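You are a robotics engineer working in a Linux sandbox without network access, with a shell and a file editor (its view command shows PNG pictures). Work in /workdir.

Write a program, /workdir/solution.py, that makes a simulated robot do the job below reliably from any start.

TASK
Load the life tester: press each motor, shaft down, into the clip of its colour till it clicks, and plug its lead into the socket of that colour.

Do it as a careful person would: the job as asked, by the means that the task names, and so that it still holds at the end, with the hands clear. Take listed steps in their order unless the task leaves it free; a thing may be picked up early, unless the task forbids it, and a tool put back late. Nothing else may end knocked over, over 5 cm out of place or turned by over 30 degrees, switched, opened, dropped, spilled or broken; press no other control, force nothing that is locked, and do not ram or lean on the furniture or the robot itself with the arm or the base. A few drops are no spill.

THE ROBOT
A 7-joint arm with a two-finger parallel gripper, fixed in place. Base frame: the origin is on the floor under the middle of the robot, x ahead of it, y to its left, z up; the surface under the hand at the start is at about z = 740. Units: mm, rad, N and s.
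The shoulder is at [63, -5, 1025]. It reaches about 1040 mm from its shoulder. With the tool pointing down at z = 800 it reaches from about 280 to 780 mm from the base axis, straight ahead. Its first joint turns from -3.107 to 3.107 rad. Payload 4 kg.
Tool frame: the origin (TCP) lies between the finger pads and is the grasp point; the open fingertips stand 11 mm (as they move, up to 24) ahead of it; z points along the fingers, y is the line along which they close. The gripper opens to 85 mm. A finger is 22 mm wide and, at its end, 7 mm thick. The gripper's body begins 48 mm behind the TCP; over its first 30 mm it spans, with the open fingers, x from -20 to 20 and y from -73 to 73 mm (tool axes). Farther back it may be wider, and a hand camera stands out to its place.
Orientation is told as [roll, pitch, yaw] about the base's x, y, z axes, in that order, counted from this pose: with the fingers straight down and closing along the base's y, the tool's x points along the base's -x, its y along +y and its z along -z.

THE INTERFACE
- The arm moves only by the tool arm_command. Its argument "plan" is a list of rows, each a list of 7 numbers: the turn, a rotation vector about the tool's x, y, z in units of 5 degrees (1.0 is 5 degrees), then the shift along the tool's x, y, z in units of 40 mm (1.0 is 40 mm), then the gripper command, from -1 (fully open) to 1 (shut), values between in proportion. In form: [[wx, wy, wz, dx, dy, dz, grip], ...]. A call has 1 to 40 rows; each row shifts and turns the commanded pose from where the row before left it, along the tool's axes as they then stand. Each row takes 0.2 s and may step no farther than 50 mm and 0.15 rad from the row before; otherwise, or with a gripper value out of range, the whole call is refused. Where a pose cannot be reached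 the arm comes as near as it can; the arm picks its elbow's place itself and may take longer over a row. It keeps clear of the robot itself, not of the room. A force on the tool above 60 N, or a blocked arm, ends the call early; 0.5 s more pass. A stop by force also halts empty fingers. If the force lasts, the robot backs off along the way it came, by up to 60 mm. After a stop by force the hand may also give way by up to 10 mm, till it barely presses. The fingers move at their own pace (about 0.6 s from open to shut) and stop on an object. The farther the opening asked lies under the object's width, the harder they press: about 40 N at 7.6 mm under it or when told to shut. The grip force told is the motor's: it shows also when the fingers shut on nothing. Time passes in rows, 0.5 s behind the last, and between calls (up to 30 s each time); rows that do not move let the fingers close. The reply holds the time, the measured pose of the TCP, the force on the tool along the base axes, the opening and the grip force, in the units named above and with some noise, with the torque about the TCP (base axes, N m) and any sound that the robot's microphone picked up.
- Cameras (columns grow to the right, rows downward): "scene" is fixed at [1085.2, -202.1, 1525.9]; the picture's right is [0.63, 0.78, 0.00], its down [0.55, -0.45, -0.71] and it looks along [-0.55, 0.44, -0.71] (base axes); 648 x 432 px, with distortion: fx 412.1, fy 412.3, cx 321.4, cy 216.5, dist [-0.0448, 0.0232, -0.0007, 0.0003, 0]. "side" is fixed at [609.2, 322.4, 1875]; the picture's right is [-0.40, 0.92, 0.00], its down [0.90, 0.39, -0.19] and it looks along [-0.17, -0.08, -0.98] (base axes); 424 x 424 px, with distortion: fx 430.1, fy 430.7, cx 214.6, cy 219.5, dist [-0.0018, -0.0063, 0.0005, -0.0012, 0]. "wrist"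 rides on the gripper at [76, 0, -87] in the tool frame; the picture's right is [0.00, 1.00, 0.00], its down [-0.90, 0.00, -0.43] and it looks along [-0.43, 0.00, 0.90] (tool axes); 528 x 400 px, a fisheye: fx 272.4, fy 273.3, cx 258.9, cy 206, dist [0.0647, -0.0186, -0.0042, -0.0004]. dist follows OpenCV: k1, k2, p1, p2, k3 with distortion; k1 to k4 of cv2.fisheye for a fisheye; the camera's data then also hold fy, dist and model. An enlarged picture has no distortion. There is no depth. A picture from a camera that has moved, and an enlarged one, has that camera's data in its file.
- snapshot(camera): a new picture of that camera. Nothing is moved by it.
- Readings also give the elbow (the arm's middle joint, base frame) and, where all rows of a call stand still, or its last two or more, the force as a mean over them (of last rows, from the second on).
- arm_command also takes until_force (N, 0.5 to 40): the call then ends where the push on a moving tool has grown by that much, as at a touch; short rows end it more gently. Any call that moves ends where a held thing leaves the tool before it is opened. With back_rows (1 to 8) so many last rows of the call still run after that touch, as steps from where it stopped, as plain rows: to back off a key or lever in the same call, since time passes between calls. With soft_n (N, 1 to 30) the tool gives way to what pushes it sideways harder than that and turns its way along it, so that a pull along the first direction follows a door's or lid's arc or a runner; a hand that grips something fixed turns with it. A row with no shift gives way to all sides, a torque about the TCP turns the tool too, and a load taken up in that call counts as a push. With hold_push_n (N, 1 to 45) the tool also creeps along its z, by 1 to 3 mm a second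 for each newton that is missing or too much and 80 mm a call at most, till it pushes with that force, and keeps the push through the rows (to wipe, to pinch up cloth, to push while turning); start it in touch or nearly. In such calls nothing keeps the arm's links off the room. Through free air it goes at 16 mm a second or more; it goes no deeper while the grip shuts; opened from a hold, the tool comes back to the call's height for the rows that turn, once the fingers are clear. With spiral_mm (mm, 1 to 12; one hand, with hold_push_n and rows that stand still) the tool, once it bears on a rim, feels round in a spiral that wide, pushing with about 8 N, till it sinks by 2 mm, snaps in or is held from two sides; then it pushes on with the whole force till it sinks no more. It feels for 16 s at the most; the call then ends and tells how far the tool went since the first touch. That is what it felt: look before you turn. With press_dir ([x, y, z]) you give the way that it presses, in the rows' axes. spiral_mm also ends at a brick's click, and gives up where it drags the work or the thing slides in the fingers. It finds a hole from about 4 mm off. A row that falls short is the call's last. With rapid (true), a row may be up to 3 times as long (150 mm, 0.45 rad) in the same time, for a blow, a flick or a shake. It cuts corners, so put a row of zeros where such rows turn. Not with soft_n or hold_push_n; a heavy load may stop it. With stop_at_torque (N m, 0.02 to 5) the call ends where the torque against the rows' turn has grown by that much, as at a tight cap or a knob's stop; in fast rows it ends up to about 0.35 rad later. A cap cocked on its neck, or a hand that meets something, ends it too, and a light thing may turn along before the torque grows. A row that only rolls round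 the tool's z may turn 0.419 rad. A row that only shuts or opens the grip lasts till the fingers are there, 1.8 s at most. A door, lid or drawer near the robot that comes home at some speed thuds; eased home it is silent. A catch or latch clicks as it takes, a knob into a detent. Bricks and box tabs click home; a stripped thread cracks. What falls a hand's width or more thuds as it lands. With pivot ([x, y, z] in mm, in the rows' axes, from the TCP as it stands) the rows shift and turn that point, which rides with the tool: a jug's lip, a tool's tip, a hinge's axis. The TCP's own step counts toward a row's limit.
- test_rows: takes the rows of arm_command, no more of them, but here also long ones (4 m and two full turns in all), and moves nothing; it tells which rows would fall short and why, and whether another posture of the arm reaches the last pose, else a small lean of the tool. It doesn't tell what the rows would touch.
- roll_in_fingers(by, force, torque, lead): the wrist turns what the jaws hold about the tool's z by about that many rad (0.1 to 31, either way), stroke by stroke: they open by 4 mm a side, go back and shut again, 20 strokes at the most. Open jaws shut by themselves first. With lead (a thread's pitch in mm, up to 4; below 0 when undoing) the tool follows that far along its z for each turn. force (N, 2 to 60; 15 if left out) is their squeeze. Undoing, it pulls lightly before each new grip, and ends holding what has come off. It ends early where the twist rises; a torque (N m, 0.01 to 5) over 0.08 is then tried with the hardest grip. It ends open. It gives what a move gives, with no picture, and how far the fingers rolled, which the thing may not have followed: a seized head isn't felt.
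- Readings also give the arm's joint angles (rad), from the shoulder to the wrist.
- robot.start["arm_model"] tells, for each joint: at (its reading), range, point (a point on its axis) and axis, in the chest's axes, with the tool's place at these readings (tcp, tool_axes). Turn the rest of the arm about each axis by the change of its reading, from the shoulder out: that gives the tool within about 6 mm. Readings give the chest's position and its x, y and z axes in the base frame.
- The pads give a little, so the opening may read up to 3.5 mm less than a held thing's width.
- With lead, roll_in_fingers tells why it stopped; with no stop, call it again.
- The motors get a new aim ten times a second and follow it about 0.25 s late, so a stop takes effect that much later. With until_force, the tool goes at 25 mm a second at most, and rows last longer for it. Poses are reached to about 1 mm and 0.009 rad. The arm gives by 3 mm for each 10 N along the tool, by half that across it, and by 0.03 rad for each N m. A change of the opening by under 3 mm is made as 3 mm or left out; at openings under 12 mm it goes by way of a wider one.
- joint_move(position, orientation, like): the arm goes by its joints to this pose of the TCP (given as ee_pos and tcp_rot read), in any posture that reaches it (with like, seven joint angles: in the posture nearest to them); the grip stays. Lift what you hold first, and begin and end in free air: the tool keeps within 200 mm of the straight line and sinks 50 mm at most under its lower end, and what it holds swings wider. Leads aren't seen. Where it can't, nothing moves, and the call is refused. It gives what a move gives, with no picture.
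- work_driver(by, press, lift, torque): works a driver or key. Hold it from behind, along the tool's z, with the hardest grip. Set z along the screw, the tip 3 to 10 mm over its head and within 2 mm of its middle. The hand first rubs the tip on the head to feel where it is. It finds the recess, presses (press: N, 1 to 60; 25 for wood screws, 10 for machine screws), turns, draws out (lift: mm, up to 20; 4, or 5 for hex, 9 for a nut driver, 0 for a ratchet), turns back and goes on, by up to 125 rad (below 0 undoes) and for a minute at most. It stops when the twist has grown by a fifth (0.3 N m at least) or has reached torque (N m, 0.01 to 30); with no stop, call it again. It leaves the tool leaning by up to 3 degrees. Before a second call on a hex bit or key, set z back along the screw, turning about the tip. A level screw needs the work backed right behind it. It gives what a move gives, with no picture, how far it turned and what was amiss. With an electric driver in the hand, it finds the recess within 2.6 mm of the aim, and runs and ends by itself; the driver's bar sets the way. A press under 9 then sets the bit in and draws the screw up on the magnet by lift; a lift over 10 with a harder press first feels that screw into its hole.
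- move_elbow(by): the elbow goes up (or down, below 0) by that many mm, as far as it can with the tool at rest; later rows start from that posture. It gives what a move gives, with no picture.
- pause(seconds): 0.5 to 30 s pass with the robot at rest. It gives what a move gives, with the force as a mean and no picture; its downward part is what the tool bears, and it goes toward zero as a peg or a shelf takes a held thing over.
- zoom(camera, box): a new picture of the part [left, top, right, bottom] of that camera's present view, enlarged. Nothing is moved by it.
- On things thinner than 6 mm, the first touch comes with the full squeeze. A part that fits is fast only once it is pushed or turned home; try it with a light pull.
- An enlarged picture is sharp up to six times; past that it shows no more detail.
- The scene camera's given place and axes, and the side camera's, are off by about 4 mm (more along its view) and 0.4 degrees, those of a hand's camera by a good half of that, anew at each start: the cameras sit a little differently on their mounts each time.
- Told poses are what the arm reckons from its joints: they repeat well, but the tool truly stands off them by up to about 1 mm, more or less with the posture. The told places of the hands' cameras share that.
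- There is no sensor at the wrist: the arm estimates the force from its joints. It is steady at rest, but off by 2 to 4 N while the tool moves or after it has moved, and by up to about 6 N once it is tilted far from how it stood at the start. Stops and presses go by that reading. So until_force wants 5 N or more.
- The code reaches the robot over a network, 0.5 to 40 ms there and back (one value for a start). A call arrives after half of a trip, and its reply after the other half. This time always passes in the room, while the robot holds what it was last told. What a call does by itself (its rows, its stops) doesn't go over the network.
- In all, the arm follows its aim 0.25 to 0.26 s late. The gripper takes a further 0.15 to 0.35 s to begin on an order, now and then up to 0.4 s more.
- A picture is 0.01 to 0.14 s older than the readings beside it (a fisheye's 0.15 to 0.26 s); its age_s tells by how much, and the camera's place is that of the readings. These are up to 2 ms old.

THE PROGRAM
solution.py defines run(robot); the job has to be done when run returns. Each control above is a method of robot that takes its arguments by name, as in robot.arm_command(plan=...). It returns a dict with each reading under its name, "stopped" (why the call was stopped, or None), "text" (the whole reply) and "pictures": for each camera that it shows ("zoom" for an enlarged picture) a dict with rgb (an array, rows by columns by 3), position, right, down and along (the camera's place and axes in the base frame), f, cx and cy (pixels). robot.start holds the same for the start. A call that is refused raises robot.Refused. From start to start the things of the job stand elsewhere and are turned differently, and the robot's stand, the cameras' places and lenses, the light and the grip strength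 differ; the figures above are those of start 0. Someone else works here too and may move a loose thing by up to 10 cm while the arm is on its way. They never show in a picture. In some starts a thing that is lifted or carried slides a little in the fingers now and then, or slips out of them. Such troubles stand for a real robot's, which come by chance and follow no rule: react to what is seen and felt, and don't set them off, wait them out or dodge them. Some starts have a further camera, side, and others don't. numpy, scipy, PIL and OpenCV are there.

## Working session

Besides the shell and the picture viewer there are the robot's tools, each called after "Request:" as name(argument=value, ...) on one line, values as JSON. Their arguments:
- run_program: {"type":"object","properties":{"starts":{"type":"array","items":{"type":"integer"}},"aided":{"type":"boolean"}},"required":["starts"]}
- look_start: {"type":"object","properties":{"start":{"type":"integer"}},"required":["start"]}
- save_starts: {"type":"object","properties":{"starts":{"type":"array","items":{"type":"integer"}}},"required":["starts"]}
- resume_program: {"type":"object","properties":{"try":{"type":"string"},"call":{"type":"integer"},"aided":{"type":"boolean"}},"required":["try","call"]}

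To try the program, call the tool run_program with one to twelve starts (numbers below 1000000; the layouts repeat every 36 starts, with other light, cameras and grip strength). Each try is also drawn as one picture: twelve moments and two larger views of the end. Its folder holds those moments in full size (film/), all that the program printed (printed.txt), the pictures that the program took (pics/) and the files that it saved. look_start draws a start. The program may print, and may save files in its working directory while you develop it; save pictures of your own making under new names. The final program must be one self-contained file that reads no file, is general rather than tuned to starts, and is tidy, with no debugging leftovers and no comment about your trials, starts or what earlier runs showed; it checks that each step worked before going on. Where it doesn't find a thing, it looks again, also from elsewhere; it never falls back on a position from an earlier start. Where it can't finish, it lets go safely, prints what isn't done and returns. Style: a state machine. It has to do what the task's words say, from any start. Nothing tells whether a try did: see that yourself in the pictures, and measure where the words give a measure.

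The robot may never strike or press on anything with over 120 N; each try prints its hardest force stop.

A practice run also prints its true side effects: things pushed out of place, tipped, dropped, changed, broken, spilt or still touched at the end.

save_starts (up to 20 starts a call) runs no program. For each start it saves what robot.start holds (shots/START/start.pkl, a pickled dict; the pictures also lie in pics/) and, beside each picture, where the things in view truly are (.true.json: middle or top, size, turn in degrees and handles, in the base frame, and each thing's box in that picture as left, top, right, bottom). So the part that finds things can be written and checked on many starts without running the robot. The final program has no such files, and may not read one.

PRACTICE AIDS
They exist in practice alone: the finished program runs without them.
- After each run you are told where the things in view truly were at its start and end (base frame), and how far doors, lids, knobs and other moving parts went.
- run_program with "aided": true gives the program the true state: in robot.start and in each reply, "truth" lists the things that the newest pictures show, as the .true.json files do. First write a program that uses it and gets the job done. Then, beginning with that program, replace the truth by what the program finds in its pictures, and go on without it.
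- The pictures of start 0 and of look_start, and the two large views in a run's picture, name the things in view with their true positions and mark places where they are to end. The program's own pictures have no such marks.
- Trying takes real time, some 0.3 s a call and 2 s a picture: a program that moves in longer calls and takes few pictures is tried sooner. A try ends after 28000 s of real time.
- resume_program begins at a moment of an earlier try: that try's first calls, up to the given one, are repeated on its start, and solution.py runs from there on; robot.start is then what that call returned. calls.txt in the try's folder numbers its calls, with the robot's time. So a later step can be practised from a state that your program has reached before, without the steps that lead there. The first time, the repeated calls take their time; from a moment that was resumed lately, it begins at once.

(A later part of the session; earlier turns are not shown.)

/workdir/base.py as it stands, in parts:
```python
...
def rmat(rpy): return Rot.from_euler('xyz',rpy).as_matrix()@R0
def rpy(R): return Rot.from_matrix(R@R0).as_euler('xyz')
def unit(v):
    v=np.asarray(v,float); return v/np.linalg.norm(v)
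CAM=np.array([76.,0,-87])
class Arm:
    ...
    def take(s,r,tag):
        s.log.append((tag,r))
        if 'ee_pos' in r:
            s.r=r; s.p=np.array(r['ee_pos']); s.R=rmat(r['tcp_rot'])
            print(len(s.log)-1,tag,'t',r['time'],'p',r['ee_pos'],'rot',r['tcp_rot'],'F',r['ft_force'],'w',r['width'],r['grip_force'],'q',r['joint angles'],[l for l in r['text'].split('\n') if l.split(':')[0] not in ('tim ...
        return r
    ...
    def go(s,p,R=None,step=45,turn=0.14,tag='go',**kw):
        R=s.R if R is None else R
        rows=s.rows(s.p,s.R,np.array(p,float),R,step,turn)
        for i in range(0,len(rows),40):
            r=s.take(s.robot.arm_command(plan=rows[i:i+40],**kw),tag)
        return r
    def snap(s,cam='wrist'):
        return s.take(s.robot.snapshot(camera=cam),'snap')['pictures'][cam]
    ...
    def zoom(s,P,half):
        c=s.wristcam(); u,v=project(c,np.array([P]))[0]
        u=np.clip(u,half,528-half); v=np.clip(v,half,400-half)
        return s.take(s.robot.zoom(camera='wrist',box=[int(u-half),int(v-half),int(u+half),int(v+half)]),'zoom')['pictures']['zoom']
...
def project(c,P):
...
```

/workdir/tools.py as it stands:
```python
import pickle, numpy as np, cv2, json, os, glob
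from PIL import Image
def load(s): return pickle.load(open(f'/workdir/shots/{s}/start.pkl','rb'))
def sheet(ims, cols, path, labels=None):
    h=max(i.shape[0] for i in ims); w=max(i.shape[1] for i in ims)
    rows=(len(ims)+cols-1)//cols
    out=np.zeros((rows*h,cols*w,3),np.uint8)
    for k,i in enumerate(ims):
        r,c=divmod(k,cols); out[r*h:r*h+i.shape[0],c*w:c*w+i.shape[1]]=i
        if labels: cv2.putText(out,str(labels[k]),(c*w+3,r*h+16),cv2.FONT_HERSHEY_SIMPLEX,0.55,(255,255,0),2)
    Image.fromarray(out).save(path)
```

Request:
run_program(starts=[0], aided=true)

```text
start 0: the program ran to its end; ended at 28 s after 29 calls; force stops 0; side effects: none; picture: runs/004_start0/film.png
truly, at the start (base frame, mm): motor lead middle [442.0, 634.0, 749.0]; red test motor middle [443.0, 686.0, 752.0], turned -8.0 degrees; red-banded plug middle [451.0, 565.0, 746.0], turned -43.0 degrees; motor lead middle [726.0, 103.0, 751.0]; yellow test motor middle [683.0, 53.0, 752.0], turned -59.0 degrees; yellow-banded plug middle [796.0, 176.0, 746.0], turned -73.0 degrees; motor lead middle [386.0, 353.0, 745.0]; green test motor middle [394.0, 330.0, 752.0], turned 67.0 degrees; green-banded plug middle [402.0, 451.0, 746.0], turned -23.0 degrees; motor lead middle [801.0, 3.0, 745.0]; blue test motor middle [770.0, -36.0, 752.0], turned 35.0 degrees; blue-banded plug middle [882.0, 89.0, 746.0], turned -46.0 degrees; motor lead middle [272.0, 536.0, 744.0]; orange test motor middle [238.0, 496.0, 752.0], turned 71.0 degrees; orange-banded plug middle [351.0, 619.0, 746.0], turned -51.0 degrees; motor lead middle [773.0, 28.0, 743.0]
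truly, at the end (base frame, mm): motor lead middle [442.0, 634.0, 749.0]; red test motor middle [443.0, 686.0, 752.0], turned -8.0 degrees; red-banded plug middle [451.0, 565.0, 746.0], turned -43.0 degrees; motor lead middle [726.0, 103.0, 751.0]; yellow test motor middle [683.0, 53.0, 752.0], turned -59.0 degrees; yellow-banded plug middle [796.0, 176.0, 746.0], turned -73.0 degrees; motor lead middle [386.0, 353.0, 745.0]; green test motor middle [394.0, 330.0, 752.0], turned 67.0 degrees; green-banded plug middle [402.0, 451.0, 746.0], turned -23.0 degrees; motor lead middle [801.0, 3.0, 745.0]; blue test motor middle [770.0, -36.0, 752.0], turned 35.0 degrees; blue-banded plug middle [882.0, 89.0, 746.0], turned -46.0 degrees; motor lead middle [272.0, 536.0, 744.0]; orange test motor middle [238.0, 496.0, 752.0], turned 71.0 degrees; orange-banded plug middle [351.0, 619.0, 746.0], turned -51.0 degrees; motor lead middle [773.0, 28.0, 743.0]
; short by 11.0 mm and 0.0 rad)']
10 go t 9.8 p [404.0, 461.4, 848.3] rot [0.005, 0.0, 1.628] F [-0.2, -0.3, -0.2] w 85.1 0.2 q [0.435, 1.491, -1.84, 1.26, 1.571, 1.852, 3.065] ['out of reach, approached as far as the arm can: row 1 (row 1: joint 7 at its end (1 is at the shoulder); short by 3.0 mm and 0.14 rad)']
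12 go t 10.6 p [404.5, 459.6, 867.5] rot [0.005, 0.0, 1.62] F [-0.1, 1.5, 0.0] w 85.1 0.0 q [0.438, 1.47, -1.869, 1.244, 1.564, 1.887, 3.061] ['out of reach, approached as far as the arm can: row 1 (row 1: joint 7 at its end (1 is at the shoulder); short by 11.0 mm and 0.0 rad)']
13 go t 11.4 p [404.6, 459.7, 867.4] rot [0.005, 0.0, 1.62] F [-0.3, 1.5, -0.1] w 85.1 0.0 q [0.44, 1.47, -1.869, 1.243, 1.564, 1.887, 3.063] ['out of reach, approached as far as the arm can: row 1 (row 1: joint 7 at its end (1 is at the shoulder); short by 0.0 mm and 0.122 rad)']
14 go t 13.1 p [410.3, 356.7, 791.7] rot [0.0, 0.442, 0.997] F [-3.4, -0.8, -1.5] w 85.1 0.1 q [0.414, 1.407, -1.349, 1.059, 1.126, 1.859, 2.679] []
16 go t 15.1 p [400.2, 346.4, 798.9] rot [0.096, 0.263, 1.676] F [0.1, 0.5, 0.8] w 85.1 0.0 q [0.337, 1.595, -1.803, 1.375, 1.525, 2.053, 3.061] ['out of reach, approached as far as the arm can: row 6 (row 6: joint 6, 7 at its end (1 is at the shoulder); short by 2.0 mm and 0.14 rad)']
18 go t 16.2 p [398.5, 345.7, 859.0] rot [0.089, 0.262, 1.668] F [-1.3, 0.2, -0.2] w 85.1 0.1 q [0.337, 1.452, -1.773, 1.342, 1.389, 2.051, 3.061] []
19 go t 18.1 p [400.5, 346.4, 858.7] rot [0.004, 0.005, 1.005] F [0.8, 0.2, -0.1] w 85.1 0.0 q [0.127, 1.288, -1.628, 1.609, 1.281, 1.618, 2.395] []
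20 go t 20.6 p [401.1, 327.5, 809.7] rot [0.0, -0.002, -0.305] F [-0.6, 0.6, 2.2] w 85.1 0.0 q [0.08, 1.255, -1.452, 1.709, 1.272, 1.417, 1.089] []
22 go t 22.8 p [401.2, 327.8, 910.5] rot [0.003, -0.005, 0.803] F [1.0, 0.6, -0.4] w 85.1 0.0 q [0.079, 1.208, -1.698, 1.6, 1.203, 1.672, 2.222] []
23 go t 25.0 p [550.4, 351.6, 850.1] rot [-0.003, 0.369, 0.801] F [-2.3, -0.8, -1.1] w 85.1 0.0 q [0.513, 1.414, -1.48, 0.356, 1.407, 2.053, 3.067] ['out of reach, approached as far as the arm can: row 5 (row 5: joint 6, 7 at its end (1 is at the shoulder); short by 34.0 mm and 0.07 rad)']
25 go t 26.4 p [565.3, 341.1, 858.3] rot [-0.005, -0.002, 0.799] F [0.8, 0.4, 0.1] w 85.1 0.0 q [0.141, 1.349, -1.593, 1.094, 1.389, 1.693, 2.691] []
27 go t 27.6 p [523.1, 296.8, 826.5] rot [0.005, -0.408, 0.796] F [2.8, 2.1, 1.0] w 85.1 0.0 q [-0.227, 1.41, -1.639, 1.861, 1.705, 1.318, 2.262] []
```

```bash
cd /workdir; python3 -c "
from tools import *
fs=sorted(glob.glob('runs/004_start0/pics/*zoom.png'))
print(len(fs))
sheet([np.array(Image.open(f).convert('RGB')) for f in fs],4,'tmp/a.png',[f[-12:] for f in fs])
"; ls runs/004_start0/pics | grep png | tr '\n' ' '; python3 -c "
from tools import *
for s in range(36):
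    if s!=16: print(s,load(s)['joint angles'])" | head -12
```

```text
10
000_scene.png 000_side.png 000_wrist.png 003_zoom.png 006_zoom.png 009_zoom.png 012_zoom.png 017_zoom.png 019_zoom.png 024_zoom.png 028_zoom.png 030_zoom.png 032_zoom.png 033_wrist.png 0 [0.55, 0.239, -0.206, 1.401, 0.044, 1.504, 2.391]
1 [0.049, 0.307, -0.585, 1.508, 0.171, 1.379, 2.496]
2 [1.302, 0.314, 0.003, 1.417, -0.002, 1.414, 1.845]
3 [-0.74, 0.251, 0.18, 1.403, -0.045, 1.492, -2.222]
4 [-0.175, 0.48, 0.609, 1.323, -0.271, 1.421, -2.372]
5 [0.321, 0.49, 0.672, 1.419, -0.305, 1.339, -2.779]
6 [-1.026, 0.309, 0.017, 1.583, -0.005, 1.251, -2.096]
7 [-0.913, 0.223, 0.014, 1.552, -0.003, 1.368, -2.215]
8 [-0.543, 0.609, -0.935, 1.375, 0.487, 1.395, 2.754]
9 [-0.096, 0.499, 0.654, 1.372, -0.3, 1.372, -2.391]
10 [1.302, 0.319, 0.007, 1.456, -0.002, 1.367, 1.848]
11 [2.187, -0.81, 1.438, 1.595, 0.805, 1.648, 2.416]
```

View /workdir/tmp/a.png

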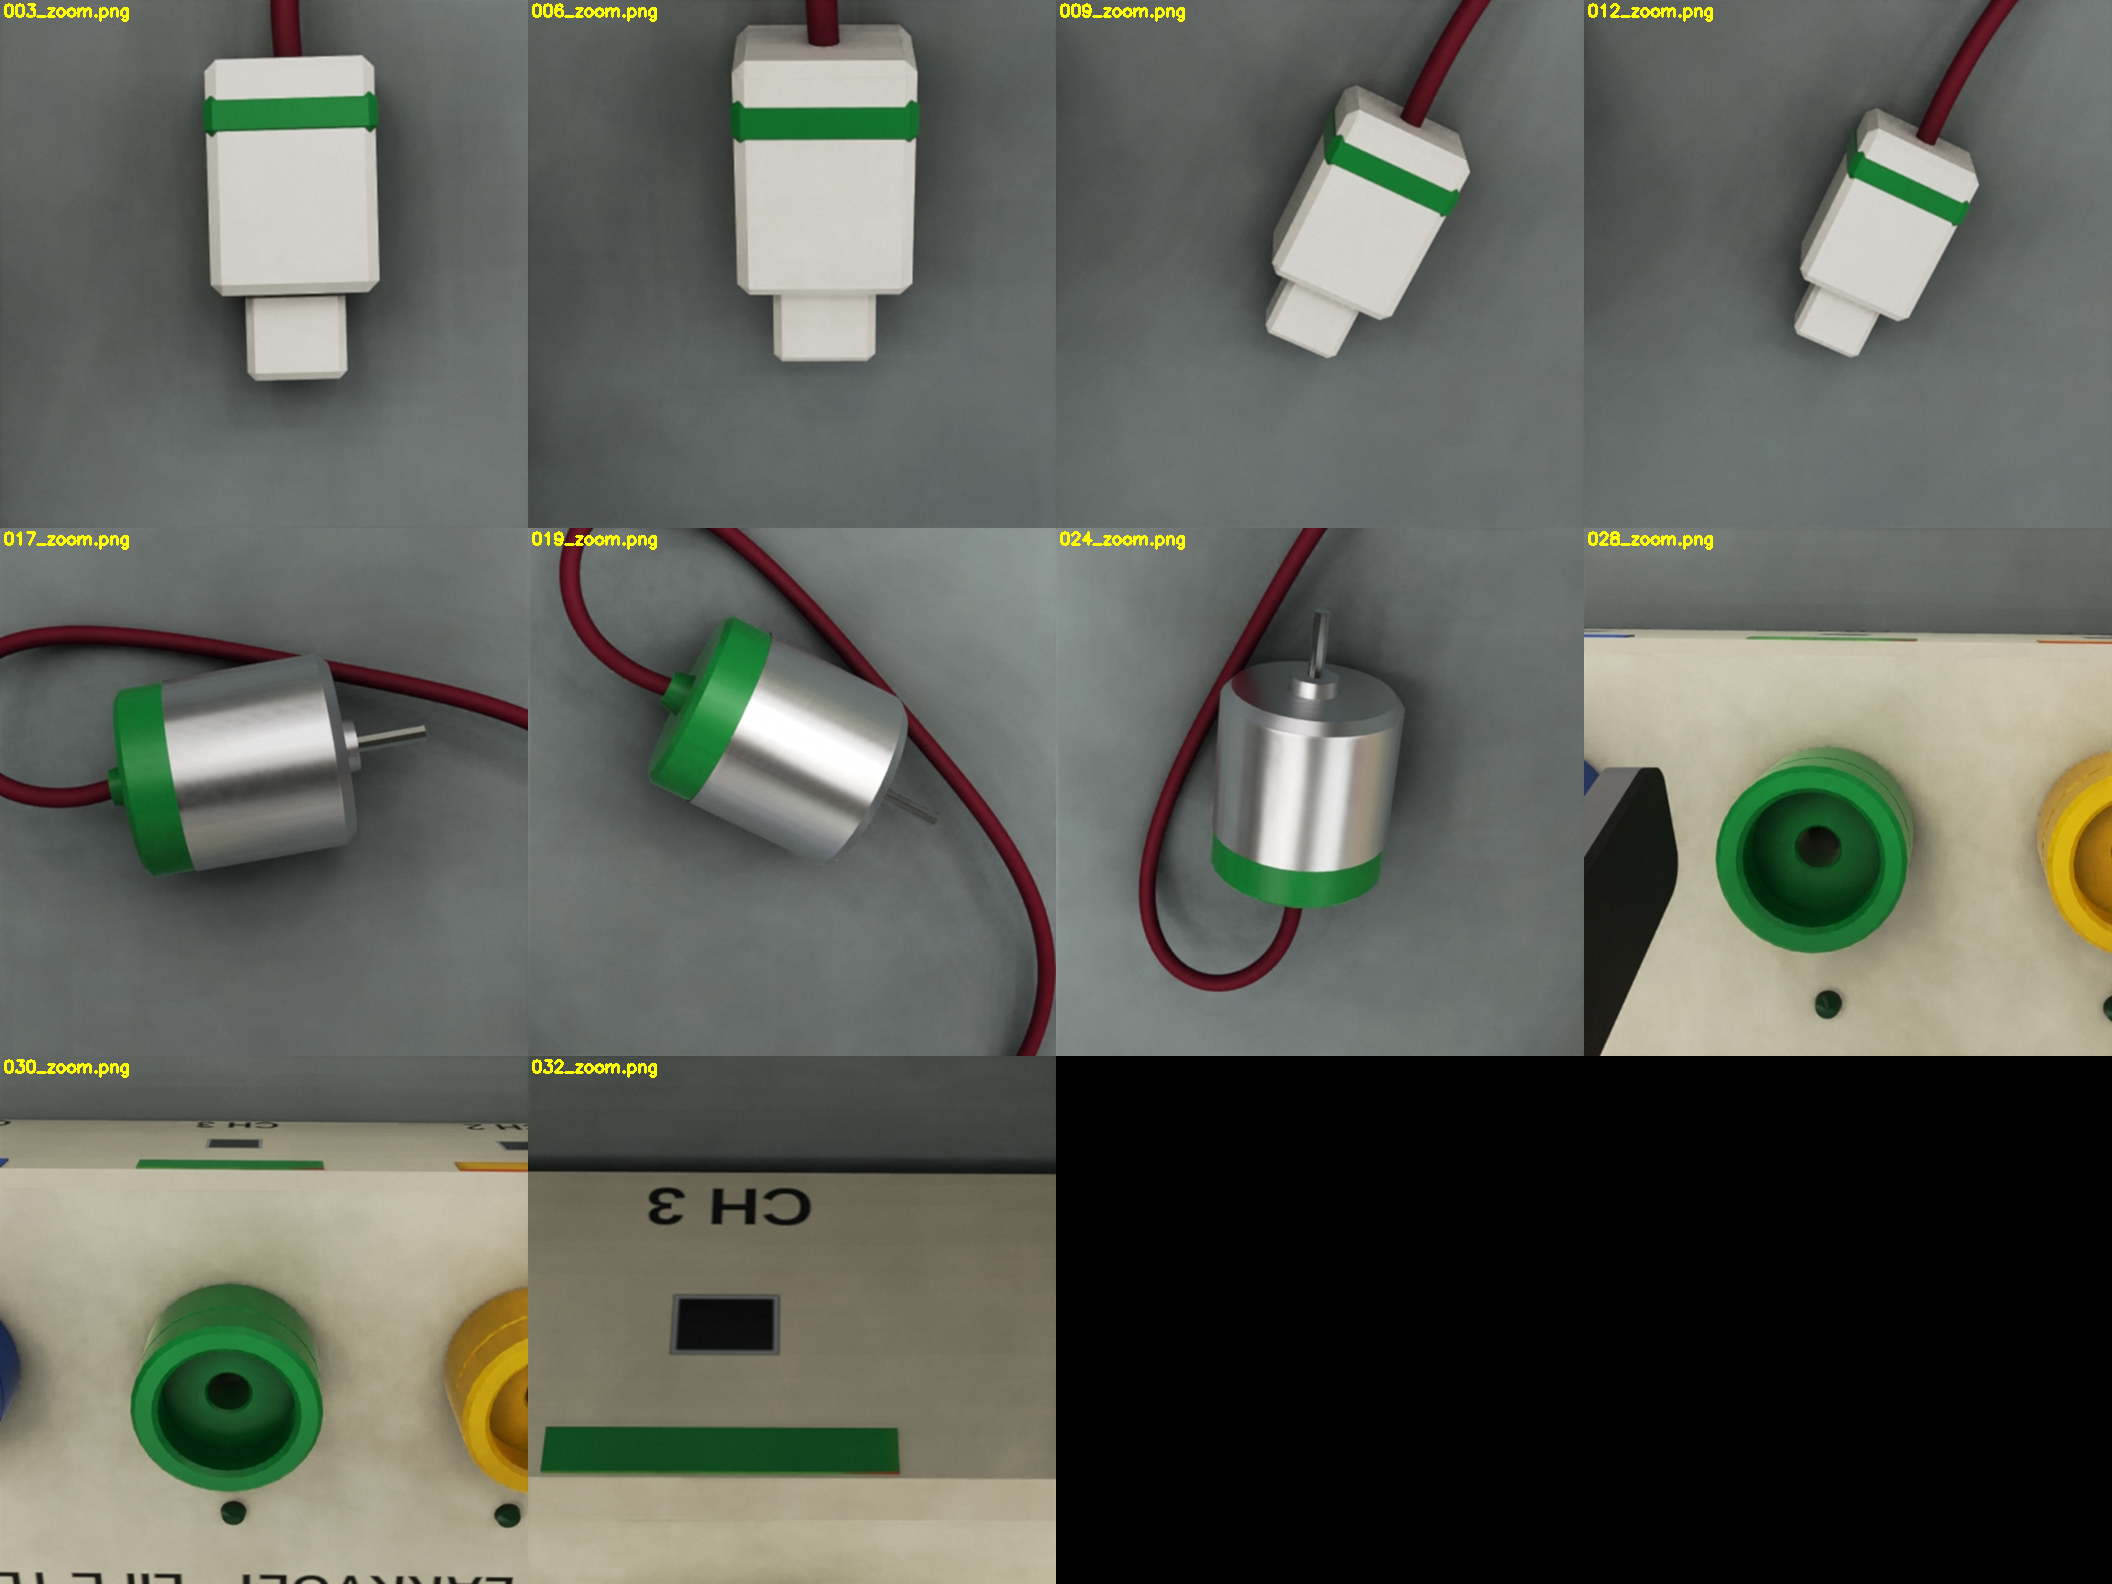

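```bash
cd /workdir; cat >> tools.py <<'E'
from base import *
def pic(path):
    c=json.load(open(path.replace('.png','.json')))
    c={k:(np.array(v) if isinstance(v,list) else v) for k,v in c.items()}
    c['rgb']=np.array(Image.open(path).convert('RGB')); return c
def ray(c,uv):
    uv=np.asarray(uv,float); x=(uv[...,0]-c['cx'])/c['f']; y=(uv[...,1]-c['cy'])/c.get('fy',c['f'])
    if c.get('model')=='fisheye':
        td=np.hypot(x,y)+1e-12; t=td.copy(); k=c['dist']
        for _ in range(12): t=td/(1+k[0]*t**2+k[1]*t**4+k[2]*t**6+k[3]*t**8)
        d=np.stack([np.sin(t)*x/td,np.sin(t)*y/td,np.cos(t)],-1)
    else: d=np.stack([x,y,np.ones_like(x)],-1)
    d=d@np.array([c['right'],c['down'],c['along']]); return d/np.linalg.norm(d,axis=-1,keepdims=True)
def onz(c,uv,z):
    d=ray(c,uv); return c['position']+d*((z-c['position'][2])/d[...,2])[...,None]
def tri(obs):
    A=np.zeros((3,3)); b=np.zeros(3)
    for c,uv in obs:
        d=ray(c,uv); M=np.eye(3)-np.outer(d,d); A+=M; b+=M@c['position']
    P=np.linalg.solve(A,b); return P,[np.round(project(c,P)-uv,1) for c,uv in obs]
np.set_printoptions(precision=2,suppress=True,linewidth=200)
E
python3 -c "
from tools import *
g=lambda n:pic(f'runs/004_start0/pics/{n}_zoom.png')
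a,b,c,d=g('003'),g('006'),g('009'),g('012')
print(a['f'],a['position'],a['along'])
print('body corners',onz(a,[[205,60],[375,55],[380,290],[210,296]],751))
print('band',onz(a,[[290,97],[290,128]],752))
print('nose',onz(a,[[247,380],[347,377]],748.5))
print('nose tri',tri([(a,[256,380]),(b,[781-528,360])]),tri([(a,[221,294]),(b,[748-528,293])]))
m1,m2,m3=g('017'),g('019'),g('024')
print('tip',tri([(m1,[425,731-528]),(m2,[937-528,821-528]),(m3,[1321-1056,611-528])]))
print('grommet',tri([(m1,[110,788-528]),(m2,[669-528,687-528])]))
print('side pts',onz(m1,[[116,690-528],[161,684-528],[320,655-528],[153,876-528],[193,869-528],[350,845-528]],752.5))
c1,c2,s=g('028'),g('030'),g('032')
print('led',tri([(c1,[1828-1584,1004-528]),(c2,[233,1513-1056])]))
print('hole',tri([(c1,[1818-1584,846-528]),(c2,[228,1392-1056])]))
print('rim',tri([(c1,[1811-1584,860-528]),(c2,[227,1409-1056])]))
print('sock',tri([(s,[725-528,1324-1056]),(c2,[234,1143-1056])]))
print('stripe',tri([(s,[900-528,1474-1056]),(c2,[324,1169-1056])]),tri([(s,[541-528,1472-1056]),(c2,[137,1168-1056])]))
print('stripe low',tri([(s,[898-528,1429-1056]),(c2,[322,1161-1056])]))
print(s['f'],s['position'],c1['f'],c1['position'])
"

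```

```text
1607.1 [398.8 445.6 891.3] [ 0.02  0.03 -1.  ]
body corners [[400.33 433.19 751.  ]
 [386.64 438.81 751.  ]
 [394.52 457.72 751.  ]
 [408.31 452.17 751.  ]]
band [[394.9  439.18 752.  ]
 [395.99 441.63 752.  ]]
nose [[408.52 460.47 748.5 ]
 [400.27 463.84 748.5 ]]
nose tri (array([408.21, 461.35, 743.01]), [array([-0.9, -0.1]), array([1. , 0.1])]) (array([407.66, 452.65, 745.92]), [array([ 0.2, -0.1]), array([-0.1,  0.1])])
tip (array([372.25, 336.39, 742.5 ]), [array([2.5, 8.5]), array([-0.7,  1.2]), array([-10.4,  -0. ])])
grommet (array([411.88, 318.61, 747.18]), [array([-0.1,  0.2]), array([ 0.2, -0.1])])
side pts [[403.73 308.87 752.5 ]
 [398.46 311.37 752.5 ]
 [379.28 319.38 752.5 ]
 [412.77 331.52 752.5 ]
 [407.97 333.56 752.5 ]
 [389.35 341.98 752.5 ]]
led (array([600.44, 365.45, 793.17]), [array([ 0.7, -0.5]), array([-0.6,  0.4])])
hole (array([574.4 , 339.05, 804.74]), [array([ 0.8, -0.5]), array([-0.7,  0.4])])
rim (array([575.34, 339.66, 809.36]), [array([ 2.3, -1.2]), array([-2.2,  1.2])])
sock (array([549.06, 312.79, 760.41]), [array([ 3.2, -0.2]), array([-1.5, -0. ])])
stripe (array([536.22, 325.82, 780.31]), [array([ 4.2, -0.1]), array([-2.1,  0.1])]) (array([562.26, 300.27, 779.88]), [array([ 3.2, -0.3]), array([-1.6, -0.1])])
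stripe low (array([536.15, 325.71, 774.7 ]), [array([ 3.4, -0.1]), array([-1.7,  0. ])])
1611.6 [450.9 222.6 875.6] 821.3 [522.9 323.8 958.2]
```

```bash
cd /workdir
python3 - <<'E'
from tools import *
sz=set()
for s in range(36):
    if s==16: continue
    for t in json.load(open(f'shots/{s}/pics/000_side.true.json'))['things']:
        if 'size' in t: sz.add((t['name'].split()[-1],tuple(t['size'])))
print(sz)
for s in [0,1,2,3,11]:
    d=load(s); c=d['pictures']['wrist']; R=rmat(d['tcp_rot'])
    print(R.T@(c['position']-d['ee_pos']),R.T@c['along'],c['f'],c['cx'],c['cy'],c['dist'])
E
cat > kin.py <<'E'
class Kin:
    def __init__(s,start):
        m=start['arm_model']; s.q0=np.array(m['at']); s.lim=np.array(m['range'])
        C=np.array(start['chest axes']).T; o=np.array(start['chest position'])
        s.pt=np.array(m['point'])@C.T+o; s.ax=np.array([unit(C@a) for a in m['axis']])
        s.tcp=C@m['tcp']+o; s.R=rmat(start['tcp_rot'])
    def fk(s,q):
        n=len(q); R=np.tile(np.eye(3),(n,1,1)); t=np.zeros((n,3)); P=[];A=[]
        for j in range(7):
            P.append(R@s.pt[j]+t); A.append(R@s.ax[j])
            Rj=Rot.from_rotvec(np.outer(q[:,j]-s.q0[j],s.ax[j])).as_matrix()
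            R=R@Rj; t=P[-1]-R@s.pt[j]
        p=R@s.tcp+t; P=np.stack(P,1); A=np.stack(A,1)
        J=np.concatenate([np.cross(A,p[:,None]-P)/300,A],2).transpose(0,2,1)
        return p,R@s.R,J,P
    def ik(s,q,p,R,n=40,pull=0.0):
        q=np.array(q,float); lo,hi=s.lim.T; mid=(lo+hi)/2; half=(hi-lo)/2
        for i in range(n):
            pc,Rc,J,P=s.fk(q)
            e=np.concatenate([(p-pc)/300,Rot.from_matrix(R@Rc.transpose(0,2,1)).as_rotvec()],1)
            Ji=J.transpose(0,2,1)@np.linalg.inv(J@J.transpose(0,2,1)+1e-3*np.eye(6))
            g=-pull*((q-mid)/half)**7*(i<n-4)
            g[:,2]-=pull*0.3*np.sin(q[:,2])*(i<n-4)
            dq=(Ji@(e-(J@g[...,None])[...,0])[...,None])[...,0]+g
            dq*=np.minimum(1,0.5/(np.abs(dq).max(1,keepdims=True)+1e-9))
            q=np.clip(q+dq,lo,hi)
        pc,Rc,J,P=s.fk(q)
        err=np.linalg.norm(p-pc,axis=1)+300*Rot.from_matrix(R@Rc.transpose(0,2,1)).magnitude()
        return q,err,P
    def best(s,p,R):
        az=np.arctan2(p[1],p[0]-60)
        seeds=np.array([[az+0.5*e,0.7,e,1.4,-0.5*e,1.1,w] for e in (-.8,0,.8) for w in (-2.2,0,2.2)])
        q,err,P=s.ik(seeds,p,R,60,0.4)
        m=np.minimum(q-s.lim[:,0],s.lim[:,1]-q).min(1)
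        sc=np.minimum(m,0.5)-err-0.1*np.abs(q[:,2])
        k=sc.argmax(); return q[k],err[k],m[k]
def jump(A,p,R):
    q,err,m=A.K.best(np.array(p,float),R); print('plan',np.round(q,2),round(err,1),round(m,2))
    return A.take(A.robot.joint_move(position=[float(x) for x in p],orientation=[float(x) for x in rpy(R)],like=[float(x) for x in q]),'jm')
E
cat > ex2.py <<'E'
def run(robot):
    A=Arm(robot); A.K=Kin(robot.start)
    yaw=0.8
    d=np.array([np.cos(yaw),np.sin(yaw),0]); l=np.array([-d[1],d[0],0])
    C=np.array([590,320,790.])
    for dy,pitch,dist in [(-.6,-0.2,300),(-1.57,0.2,270),(-3.14,0.3,270),(-4.7,0.2,270),(-5.7,-0.2,300)]:
        R=rmat([0,pitch,yaw+dy]); a=R@Rot.from_rotvec([0,0.2,0]).as_matrix()@unit([-.427,0,.904])
        a=R@unit([-.25,0,.97])
        jump(A,C-a*dist-R@CAM,R)
        A.snap(); A.zoom(C,120)
    for k,dy,pitch in [(0,-3.14,-1.0),(1,-3.14,-1.0),(-1,-3.14,-1.0)]:
        R=rmat([0,1.0,yaw+dy]); a=R@unit([-.427,0,.904]); P=C-d*30+l*k*100-[0,0,20]
        p=P-a*220-R@CAM
        if k==0: jump(A,p+[0,0,60],R)
        A.go(p,R); A.snap(); A.zoom(P,100)
    print(robot.test_rows(plan=[[0,0,0,0,0,-2,-1],[0,0,30,0,0,0,-1],[0,0,30,0,0,0,-1],[0,0,0,0,0,15,-1]]))
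    pickle.dump(A.log,open('log.pkl','wb'))
E
cat base.py kin.py ex2.py > solution.py
```

```text
{('motor', (25.0, 25.0, 38.0)), ('plug', (15.0, 12.0, 29.0))}
[ 75.87   0.7  -86.45] [-0.43 -0.    0.9 ] 272.4 258.9 206.0 [ 0.06 -0.02 -0.   -0.  ]
[ 76.2  -1.2 -86.6] [-0.43  0.    0.9 ] 272.4 258.9 206.0 [ 0.06 -0.02 -0.   -0.  ]
[ 76.17   0.88 -86.55] [-0.43  0.    0.9 ] 272.4 258.9 206.0 [ 0.06 -0.02 -0.   -0.  ]
[ 75.6    0.97 -86.9 ] [-0.43  0.    0.9 ] 272.4 258.9 206.0 [ 0.06 -0.02 -0.   -0.  ]
[ 74.43  -0.15 -86.45] [-0.43  0.    0.9 ] 272.4 258.9 206.0 [ 0.06 -0.02 -0.   -0.  ]
```

Request:
run_program(starts=[0])

```text
start 0: the program ran to its end; ended at 31 s after 26 calls; force stops 0; side effects: none; picture: runs/005_start0/film.png
truly, at the start (base frame, mm): motor lead middle [442.0, 634.0, 749.0]; red test motor middle [443.0, 686.0, 752.0], turned -8.0 degrees; red-banded plug middle [451.0, 565.0, 746.0], turned -43.0 degrees; motor lead middle [726.0, 103.0, 751.0]; yellow test motor middle [683.0, 53.0, 752.0], turned -59.0 degrees; yellow-banded plug middle [796.0, 176.0, 746.0], turned -73.0 degrees; motor lead middle [386.0, 353.0, 745.0]; green test motor middle [394.0, 330.0, 752.0], turned 67.0 degrees; green-banded plug middle [402.0, 451.0, 746.0], turned -23.0 degrees; motor lead middle [801.0, 3.0, 745.0]; blue test motor middle [770.0, -36.0, 752.0], turned 35.0 degrees; blue-banded plug middle [882.0, 89.0, 746.0], turned -46.0 degrees; motor lead middle [272.0, 536.0, 744.0]; orange test motor middle [238.0, 496.0, 752.0], turned 71.0 degrees; orange-banded plug middle [351.0, 619.0, 746.0], turned -51.0 degrees; motor lead middle [773.0, 28.0, 743.0]
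truly, at the end (base frame, mm): motor lead middle [442.0, 634.0, 749.0]; red test motor middle [443.0, 686.0, 752.0], turned -8.0 degrees; red-banded plug middle [451.0, 565.0, 746.0], turned -43.0 degrees; motor lead middle [726.0, 103.0, 751.0]; yellow test motor middle [683.0, 53.0, 752.0], turned -59.0 degrees; yellow-banded plug middle [796.0, 176.0, 746.0], turned -73.0 degrees; motor lead middle [386.0, 353.0, 745.0]; green test motor middle [394.0, 330.0, 752.0], turned 67.0 degrees; green-banded plug middle [402.0, 451.0, 746.0], turned -23.0 degrees; motor lead middle [801.0, 3.0, 745.0]; blue test motor middle [770.0, -36.0, 752.0], turned 35.0 degrees; blue-banded plug middle [882.0, 89.0, 746.0], turned -46.0 degrees; motor lead middle [272.0, 536.0, 744.0]; orange test motor middle [238.0, 496.0, 752.0], turned 71.0 degrees; orange-banded plug middle [351.0, 619.0, 746.0], turned -51.0 degrees; motor lead middle [773.0, 28.0, 743.0]
0 start t 0.0 p [370.6, 267.2, 1104.4] rot [0.004, 0.002, 0.002] F [0.0, 0.0, 0.0] w 85.1 0.1 q [0.55, 0.239, -0.206, 1.401, 0.044, 1.504, 2.391] []
plan [ 0.38  0.6  -0.4   1.28  0.35  1.14  2.52] 0.0 0.53
1 jm t 1.8 p [550.9, 312.5, 988.9] rot [-0.003, -0.195, 0.197] F [-0.5, 0.2, 0.7] w 85.1 0.1 q [0.387, 0.6, -0.396, 1.279, 0.349, 1.147, 2.519] []
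plan [ 0.37  0.94 -0.07  0.66 -0.13  1.61  1.96] 0.0 0.43
4 jm t 4.3 p [621.0, 290.2, 959.0] rot [0.0, 0.202, -0.768] F [-1.3, 0.9, 0.3] w 85.1 0.1 q [0.354, 0.946, -0.101, 0.66, -0.106, 1.616, 1.955] []
plan [ 0.45  0.49 -0.01  1.57 -0.13  0.8   0.42] 0.0 0.96
7 jm t 9.5 p [548.2, 276.8, 954.0] rot [0.002, 0.297, -2.339] F [2.4, 1.7, 0.7] w 85.1 0.0 q [0.454, 0.487, -0.01, 1.567, -0.129, 0.81, 0.419] []
plan [ 0.71  0.77  0.01  1.01  0.2   1.35 -1.51] 0.0 0.7
10 jm t 15.9 p [558.6, 349.7, 958.6] rot [0.002, 0.201, 2.384] F [-0.2, 0.0, 0.3] w 85.1 0.1 q [0.728, 0.768, 0.04, 1.012, 0.176, 1.344, -1.494] []
plan [ 0.45  0.64  0.08  1.16 -0.22  1.24 -2.08] 0.0 0.8
13 jm t 18.4 p [583.0, 280.9, 989.9] rot [0.0, -0.199, 1.382] F [0.6, 0.9, 1.6] w 85.1 0.1 q [0.456, 0.635, 0.094, 1.159, -0.236, 1.248, -2.075] []
plan [ 0.18  0.55 -0.    2.42  0.7  -0.87 -0.13] 0.0 0.11
16 jm t 25.3 p [510.5, 237.6, 905.9] rot [0.006, 1.0, -2.334] F [4.1, 1.8, 1.1] w 85.1 0.1 q [0.166, 0.553, -0.019, 2.419, 0.693, -0.86, -0.115] []
17 go t 26.3 p [510.3, 237.6, 845.4] rot [-0.001, 1.0, -2.344] F [5.2, 1.1, 1.9] w 85.1 0.1 q [0.187, 0.773, 0.005, 2.433, 0.597, -1.056, 0.038] []
20 go t 28.8 p [451.5, 295.1, 845.5] rot [-0.001, 0.997, -2.341] F [4.2, 3.6, 1.5] w 85.1 0.1 q [-0.126, 1.042, -0.855, 2.529, -0.115, -1.122, 0.843] ['out of reach, approached as far as the arm can: row 3 (row 3: joint 4 at its end (1 is at the shoulder); short by 18.0 mm and 0.0 rad)']
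23 go t 30.4 p [582.3, 168.6, 845.4] rot [-0.012, 0.999, -2.347] F [2.9, 2.7, 1.9] w 85.1 0.0 q [-0.672, 1.058, -0.906, 2.187, 0.288, -0.428, 0.841] []
{'stopped': None, 'text': 'would fall short: row 4 (row 4: joint 4 at its end (1 is at the shoulder); short by 35.0 mm and 0.0 rad; no clear posture reaches the last pose from here)', 'would fall short': 'row 4 (row 4: joint 4 at its end (1 is at the shoulder); short by 35.0 mm and 0.0 rad; no clear posture reaches the last pose from here)', 'pictures': {}}
```

```bash
cd /workdir; python3 -c "
from tools import *
log=pickle.load(open('runs/005_start0/log.pkl','rb'))
ims=[list(r['pictures'].values())[0]['rgb'] for t,r in log if t=='zoom']
sheet([cv2.resize(i,(400,400),interpolation=cv2.INTER_AREA) for i in ims],4,'tmp/a.png',list(range(8)))
"
```

```text
(no output)
```

View /workdir/tmp/a.png

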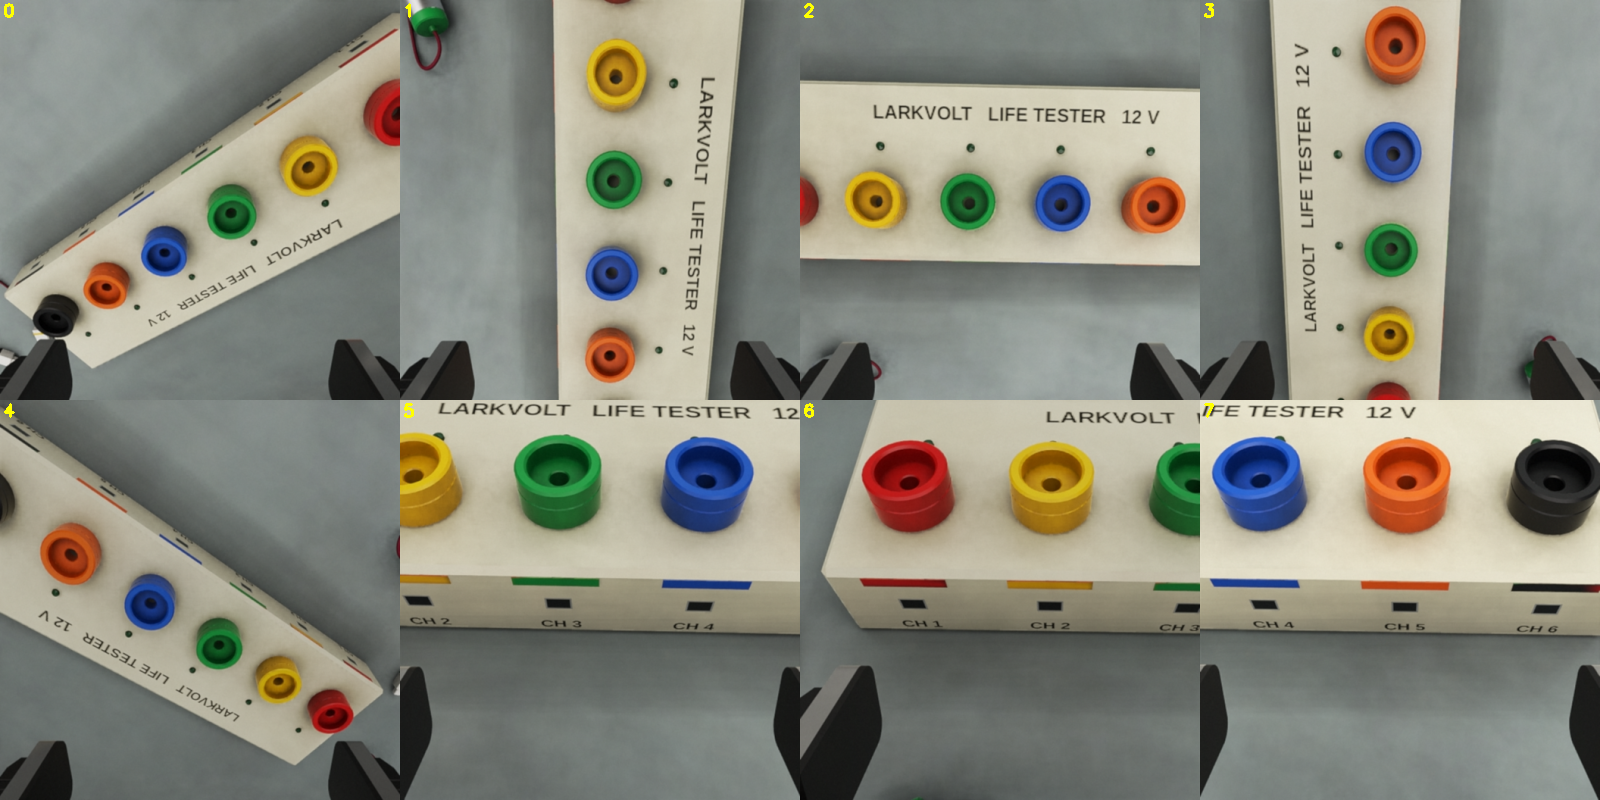

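```bash
cd /workdir; cat > fit.py <<'E'
from scipy.optimize import least_squares
from scipy.ndimage import map_coordinates
def lab(rgb): return cv2.cvtColor(rgb.astype(np.float32)/255,cv2.COLOR_RGB2Lab)
def shifted(c,d):
    M=np.array([c['right'],c['down'],c['along']]).T; M2=M@Rot.from_rotvec(d[3:]/100).as_matrix()
    o=dict(c); o['position']=c['position']+M@d[:3]; o['right'],o['down'],o['along']=M2.T; return o
def cyl(r,z0,z1,n=48):
    a=np.arange(n)*2*np.pi/n; ring=np.stack([r*np.cos(a),r*np.sin(a),0*a],1)
    return np.vstack([ring+[0,0,z0],ring+[0,0,z1]])
def samples(c,V,gap=5):
    uv=project(c,V); h=cv2.convexHull(uv.astype(np.float32),returnPoints=False)[:,0]
    i,j=h,np.roll(h,-1); L=np.linalg.norm(uv[j]-uv[i],axis=1); cum=np.r_[0,np.cumsum(L)]
    s=np.arange(gap/2,cum[-1],gap); k=np.searchsorted(cum,s)-1; t=(s-cum[k])/L[k]
    tan=(uv[j]-uv[i])[k]/L[k,None]; n=np.stack([tan[:,1],-tan[:,0]],1)
    p=project(c,V[i[k]]*(1-t[:,None])+V[j[k]]*t[:,None]); n*=np.sign(((p-uv.mean(0))*n).sum(1))[:,None]
    return i[k],j[k],t,p,n
def search(img,p,n,reach):
    s=np.arange(-reach-3,reach+3.01,0.5); pts=p[:,None]+n[:,None]*s[None,:,None]
    h,w=img.shape[:2]; ok=((pts>=1)&(pts<=[w-2,h-2])).all((1,2))
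    pr=cv2.remap(img,pts[...,0].astype(np.float32),pts[...,1].astype(np.float32),cv2.INTER_LINEAR)
    g=np.linalg.norm(pr[:,4:]-pr[:,:-4],axis=2); s=s[2:-2]
    k=(g*np.exp(-0.5*(s/reach)**2))[:,4:-4].argmax(1)+4; r=np.arange(len(p))[:,None]; kk=k[:,None]+np.arange(-3,4)
    gg=g[r,kk]; gg=np.maximum(gg-0.5*gg.max(1,keepdims=True),0)+1e-9
    off=(gg*s[kk]).sum(1)/gg.sum(1)
    return p+n*off[:,None],g[r[:,0],k]*ok
def fit(pics,model,x0,sig,reaches,cam=lambda c,x,k:c,minc=8,gap=5,prior=None):
    x=np.array(x0,float); prior=x.copy() if prior is None else prior; imgs=[cv2.GaussianBlur(lab(c['rgb']),(0,0),0.7) for c in pics]
    for reach in reaches:
        obs=[]; sh=model(x); base=np.cumsum([0]+[len(v) for v in sh])
        for m,(c,img) in enumerate(zip(pics,imgs)):
            cc=cam(c,x,m); o=[]
            for b,V in zip(base,sh):
                if len(V)==4 and (cc['position']-V[0])@unit(np.cross(V[1]-V[0],V[2]-V[1]))<0.3*np.linalg.norm(cc['position']-V[0]): continue
                i,j,t,p,n=samples(cc,V,gap)
                if len(i)==0: continue
                q,g=search(img,p,n,reach); k=g>minc
                o.append((i[k]+b,j[k]+b,t[k],q[k],n[k]))
            obs.append([np.concatenate(z) for z in zip(*o)])
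        def res(x,split=False):
            V=np.vstack(model(x)); out=[]
            for m,(c,(i,j,t,q,n)) in enumerate(zip(pics,obs)):
                out.append(((project(cam(c,x,m),V[i]*(1-t[:,None])+V[j]*t[:,None])-q)*n).sum(1))
            return out if split else np.concatenate(out+[(x-prior)/sig])
        x=least_squares(res,x,loss='cauchy',f_scale=max(0.5,reach/4),x_scale=np.minimum(sig,1),max_nfev=15).x
    return x,res(x,True),obs
E
cat >> tools.py <<'E'
exec(open('/workdir/fit.py').read())
def draw(c,shapes,col=(255,0,255),im=None):
    im=c['rgb'].copy() if im is None else im
    for V in shapes:
        uv=project(c,V); h=cv2.convexHull(uv.astype(np.float32))
        cv2.polylines(im,[np.round(h*16).astype(np.int32)],True,col,1,cv2.LINE_AA,4)
    return im
def logpics(path,tag=None):
    return [list(r['pictures'].values())[0] for t,r in pickle.load(open(path+'/log.pkl','rb')) if t in ((tag,) if tag else ('zoom','snap'))]
E
cat > cal1.py <<'E'
from tools import *
pics=logpics('runs/005_start0','zoom')
g=onz(pics[2],np.array([968-800,201])*1.32,803); b=onz(pics[2],np.array([1062-800,203])*1.32,803); y=onz(pics[2],np.array([875-800,200])*1.32,803)
print(g,b,y)
yaw=np.arctan2(*(y-b)[[1,0]])-np.pi/2
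def model(x):
    c=x[:3]; R=Rot.from_euler('z',x[3]/100).as_matrix(); r,h,face,sz,sw,sh,tz0,tz1,tw,ch=x[4:14]
    out=[]
    for k in range(6):
        o=np.array([0,(2.5-k)*x[14]+x[15+k],0])
        out.append(np.vstack([cyl(r,-h,-ch),cyl(r-ch,0,0)])+o)
        out.append(np.array([[-face,-sw,sz-sh],[-face,-sw,sz+sh],[-face,sw,sz+sh],[-face,sw,sz-sh]])+o)
        out.append(np.array([[-face,-tw,tz0],[-face,-tw,tz1],[-face,tw,tz1],[-face,tw,tz0]])+o)
    return [v@R.T+c for v in out]
x0=np.r_[(g+b)/2,yaw*100,17,19,38,-41,5,3.5,-28,-23,18,0.5,np.linalg.norm(y-b)/2,np.zeros(6),np.zeros(6)]
sig=np.r_[np.ones(15)*20,np.ones(6)*1,np.ones(3)*3,np.ones(3)*.5]
cam=lambda c,x,k:shifted(c,x[21:27])
x,res,obs=fit(pics,model,x0,sig,[12,12,8,8,6,4,3,3],cam)
print(x0[:15]);print(x[:15],x[15:21],x[21:]); print([round(float(np.median(np.abs(r))),2) for r in res])
sheet([draw(cam(c,x,0),model(x)) for c in [pics[k] for k in (0,2,5,7)]],4,'tmp/a.png')
# per-picture translation
for c in pics:
    cc=cam(c,x,0); d,r,_=fit([cc],lambda d:[v+d for v in model(x)],np.zeros(3),np.ones(3)*5,[3,3]); print(d,np.median(np.abs(r[0])))
E
python3 cal1.py
```

```text
[582.95 344.71 803.  ] [626.83 300.45 803.  ] [539.14 387.99 803.  ]
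[604.89 322.58 803.    78.63  17.    19.    38.   -41.     5.     3.5  -28.   -23.    18.     0.5   61.95]
[603.77 317.68 807.76  77.31 -33.48  28.09  38.25 -40.03   5.14   3.65 -25.73 -19.79  17.98 -41.82  61.46] [ 5.38 -0.06 -0.74  0.62  0.1  -0.14] [ 0.3  -1.28 -2.   -0.92 -0.25  0.51]
[1.6, 1.63, 1.49, 1.89, 1.46, 1.25, 0.82, 0.14]
[-0.24  0.01 -0.74] 1.4689773492122917
[-0.5   0.94  1.15] 1.5423870919963196
[-0.08 -0.16 -0.21] 1.6531830031233976
[-0.1   0.06 -0.6 ] 1.7442563865445346
[-0.36 -2.94  3.53] 1.3635231009122466
[-0.09 -0.   -0.2 ] 1.3508039558858975
[ 0.01 -0.48  0.92] 0.628630083923495
[ 0.02  0.05 -0.06] 0.13956564476322683
```

View /workdir/tmp/a.png

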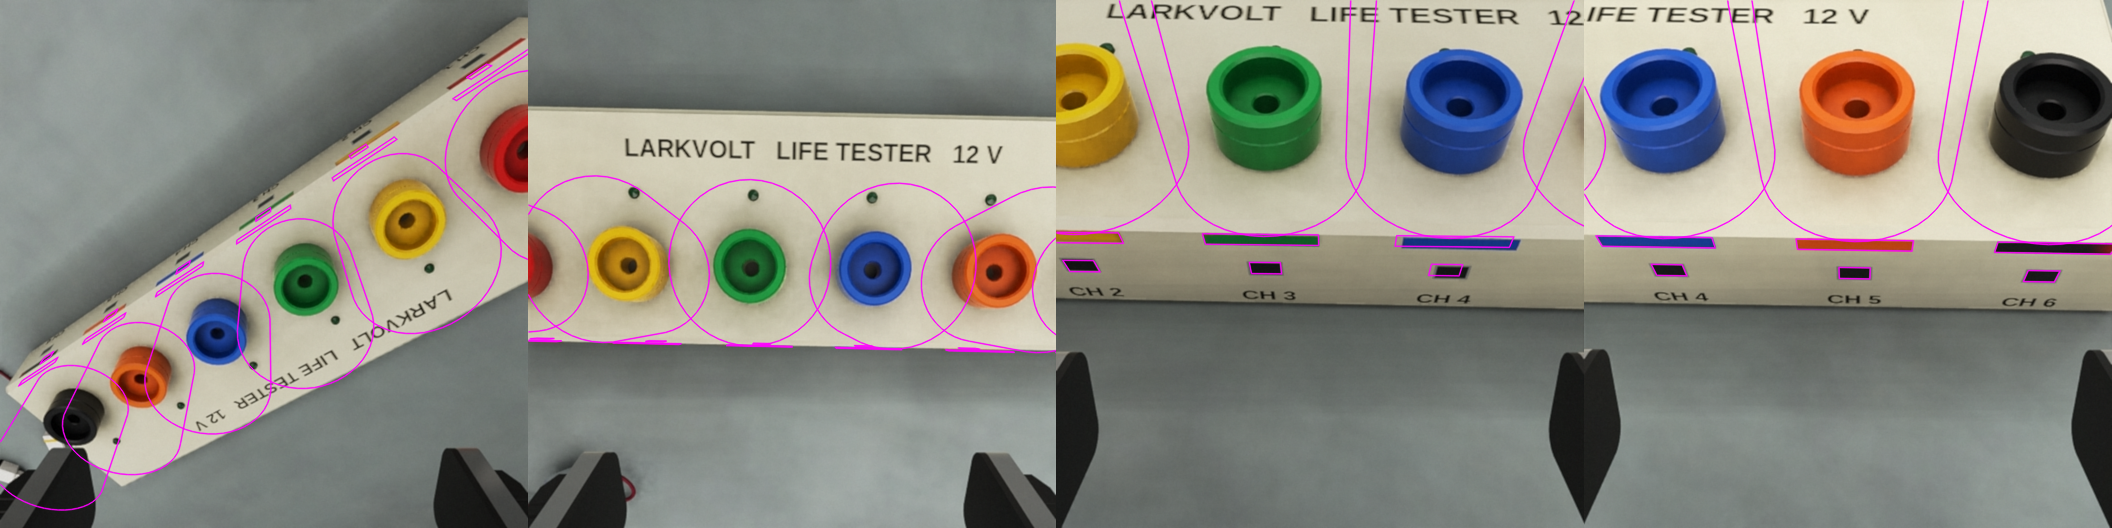

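```bash
cd /workdir; python3 - <<'E'
s=open('cal1.py').read()
s=s.replace("x,res,obs=fit(pics,model,x0,sig,[12,12,8,8,6,4,3,3],cam)","""
x0[4]=17.5;x0[5]=20
s1=sig.copy(); s1[4:14]=0.01; s1[15:21]=5; s1[14]=0.01
x=x0
x,res,obs=fit(pics[:5],lambda x:model(x)[::3],x,s1,[16,16,12,8,6,4],cam)
x,res,obs=fit(pics,lambda x:model(x)[::3],x,s1,[12,8,6,4],cam)
s1[4:6]=3; s1[13]=.3
x,res,obs=fit(pics,lambda x:model(x)[::3],x,s1,[6,4,3],cam)
print(x)
s1[6:13]=5
x,res,obs=fit(pics,model,x,s1,[10,8,6,4,3,3],cam)
""")
open('cal1.py','w').write(s)
E
python3 cal1.py
```

```text
[582.95 344.71 803.  ] [626.83 300.45 803.  ] [539.14 387.99 803.  ]
[602.14 320.52 806.96  79.46  17.54  20.39  38.   -41.     5.     3.5  -28.   -23.    18.     0.59  61.95  -1.38  -0.17   0.29  -0.21   0.74   0.64  -9.53   1.89   2.88  -0.13   3.15  -0.2 ]
[604.89 322.58 803.    78.63  17.5   20.    38.   -41.     5.     3.5  -28.   -23.    18.     0.5   61.95]
[602.21 320.58 806.67  79.9   17.58  20.2  135.04 110.51   4.95   7.26 117.89 117.89 -16.27   0.6   61.95] [-1.38 -0.1   0.46 -0.1   0.64  0.39] [-9.11  2.25  2.92  0.02  3.12 -0.77]
[1.54, 2.87, 0.82, 0.5, 0.86, 2.35, 0.57, 0.73]
[-0.19 -0.89 -0.84] 0.6095822963136674
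[-2.31 -1.14  0.82] 0.47257778048075294
[-0.17  0.4   0.37] 0.5504341205740666
[0.07 0.2  0.34] 0.37343813691573885
[-0.59  0.14  1.48] 0.32549636828146417
[ 0.04  0.35 -0.44] 1.9870258021793608
[-0.13 -0.5   0.68] 0.4823937139008698
[ 0.31  0.16 -0.48] 0.7359505107743864
```

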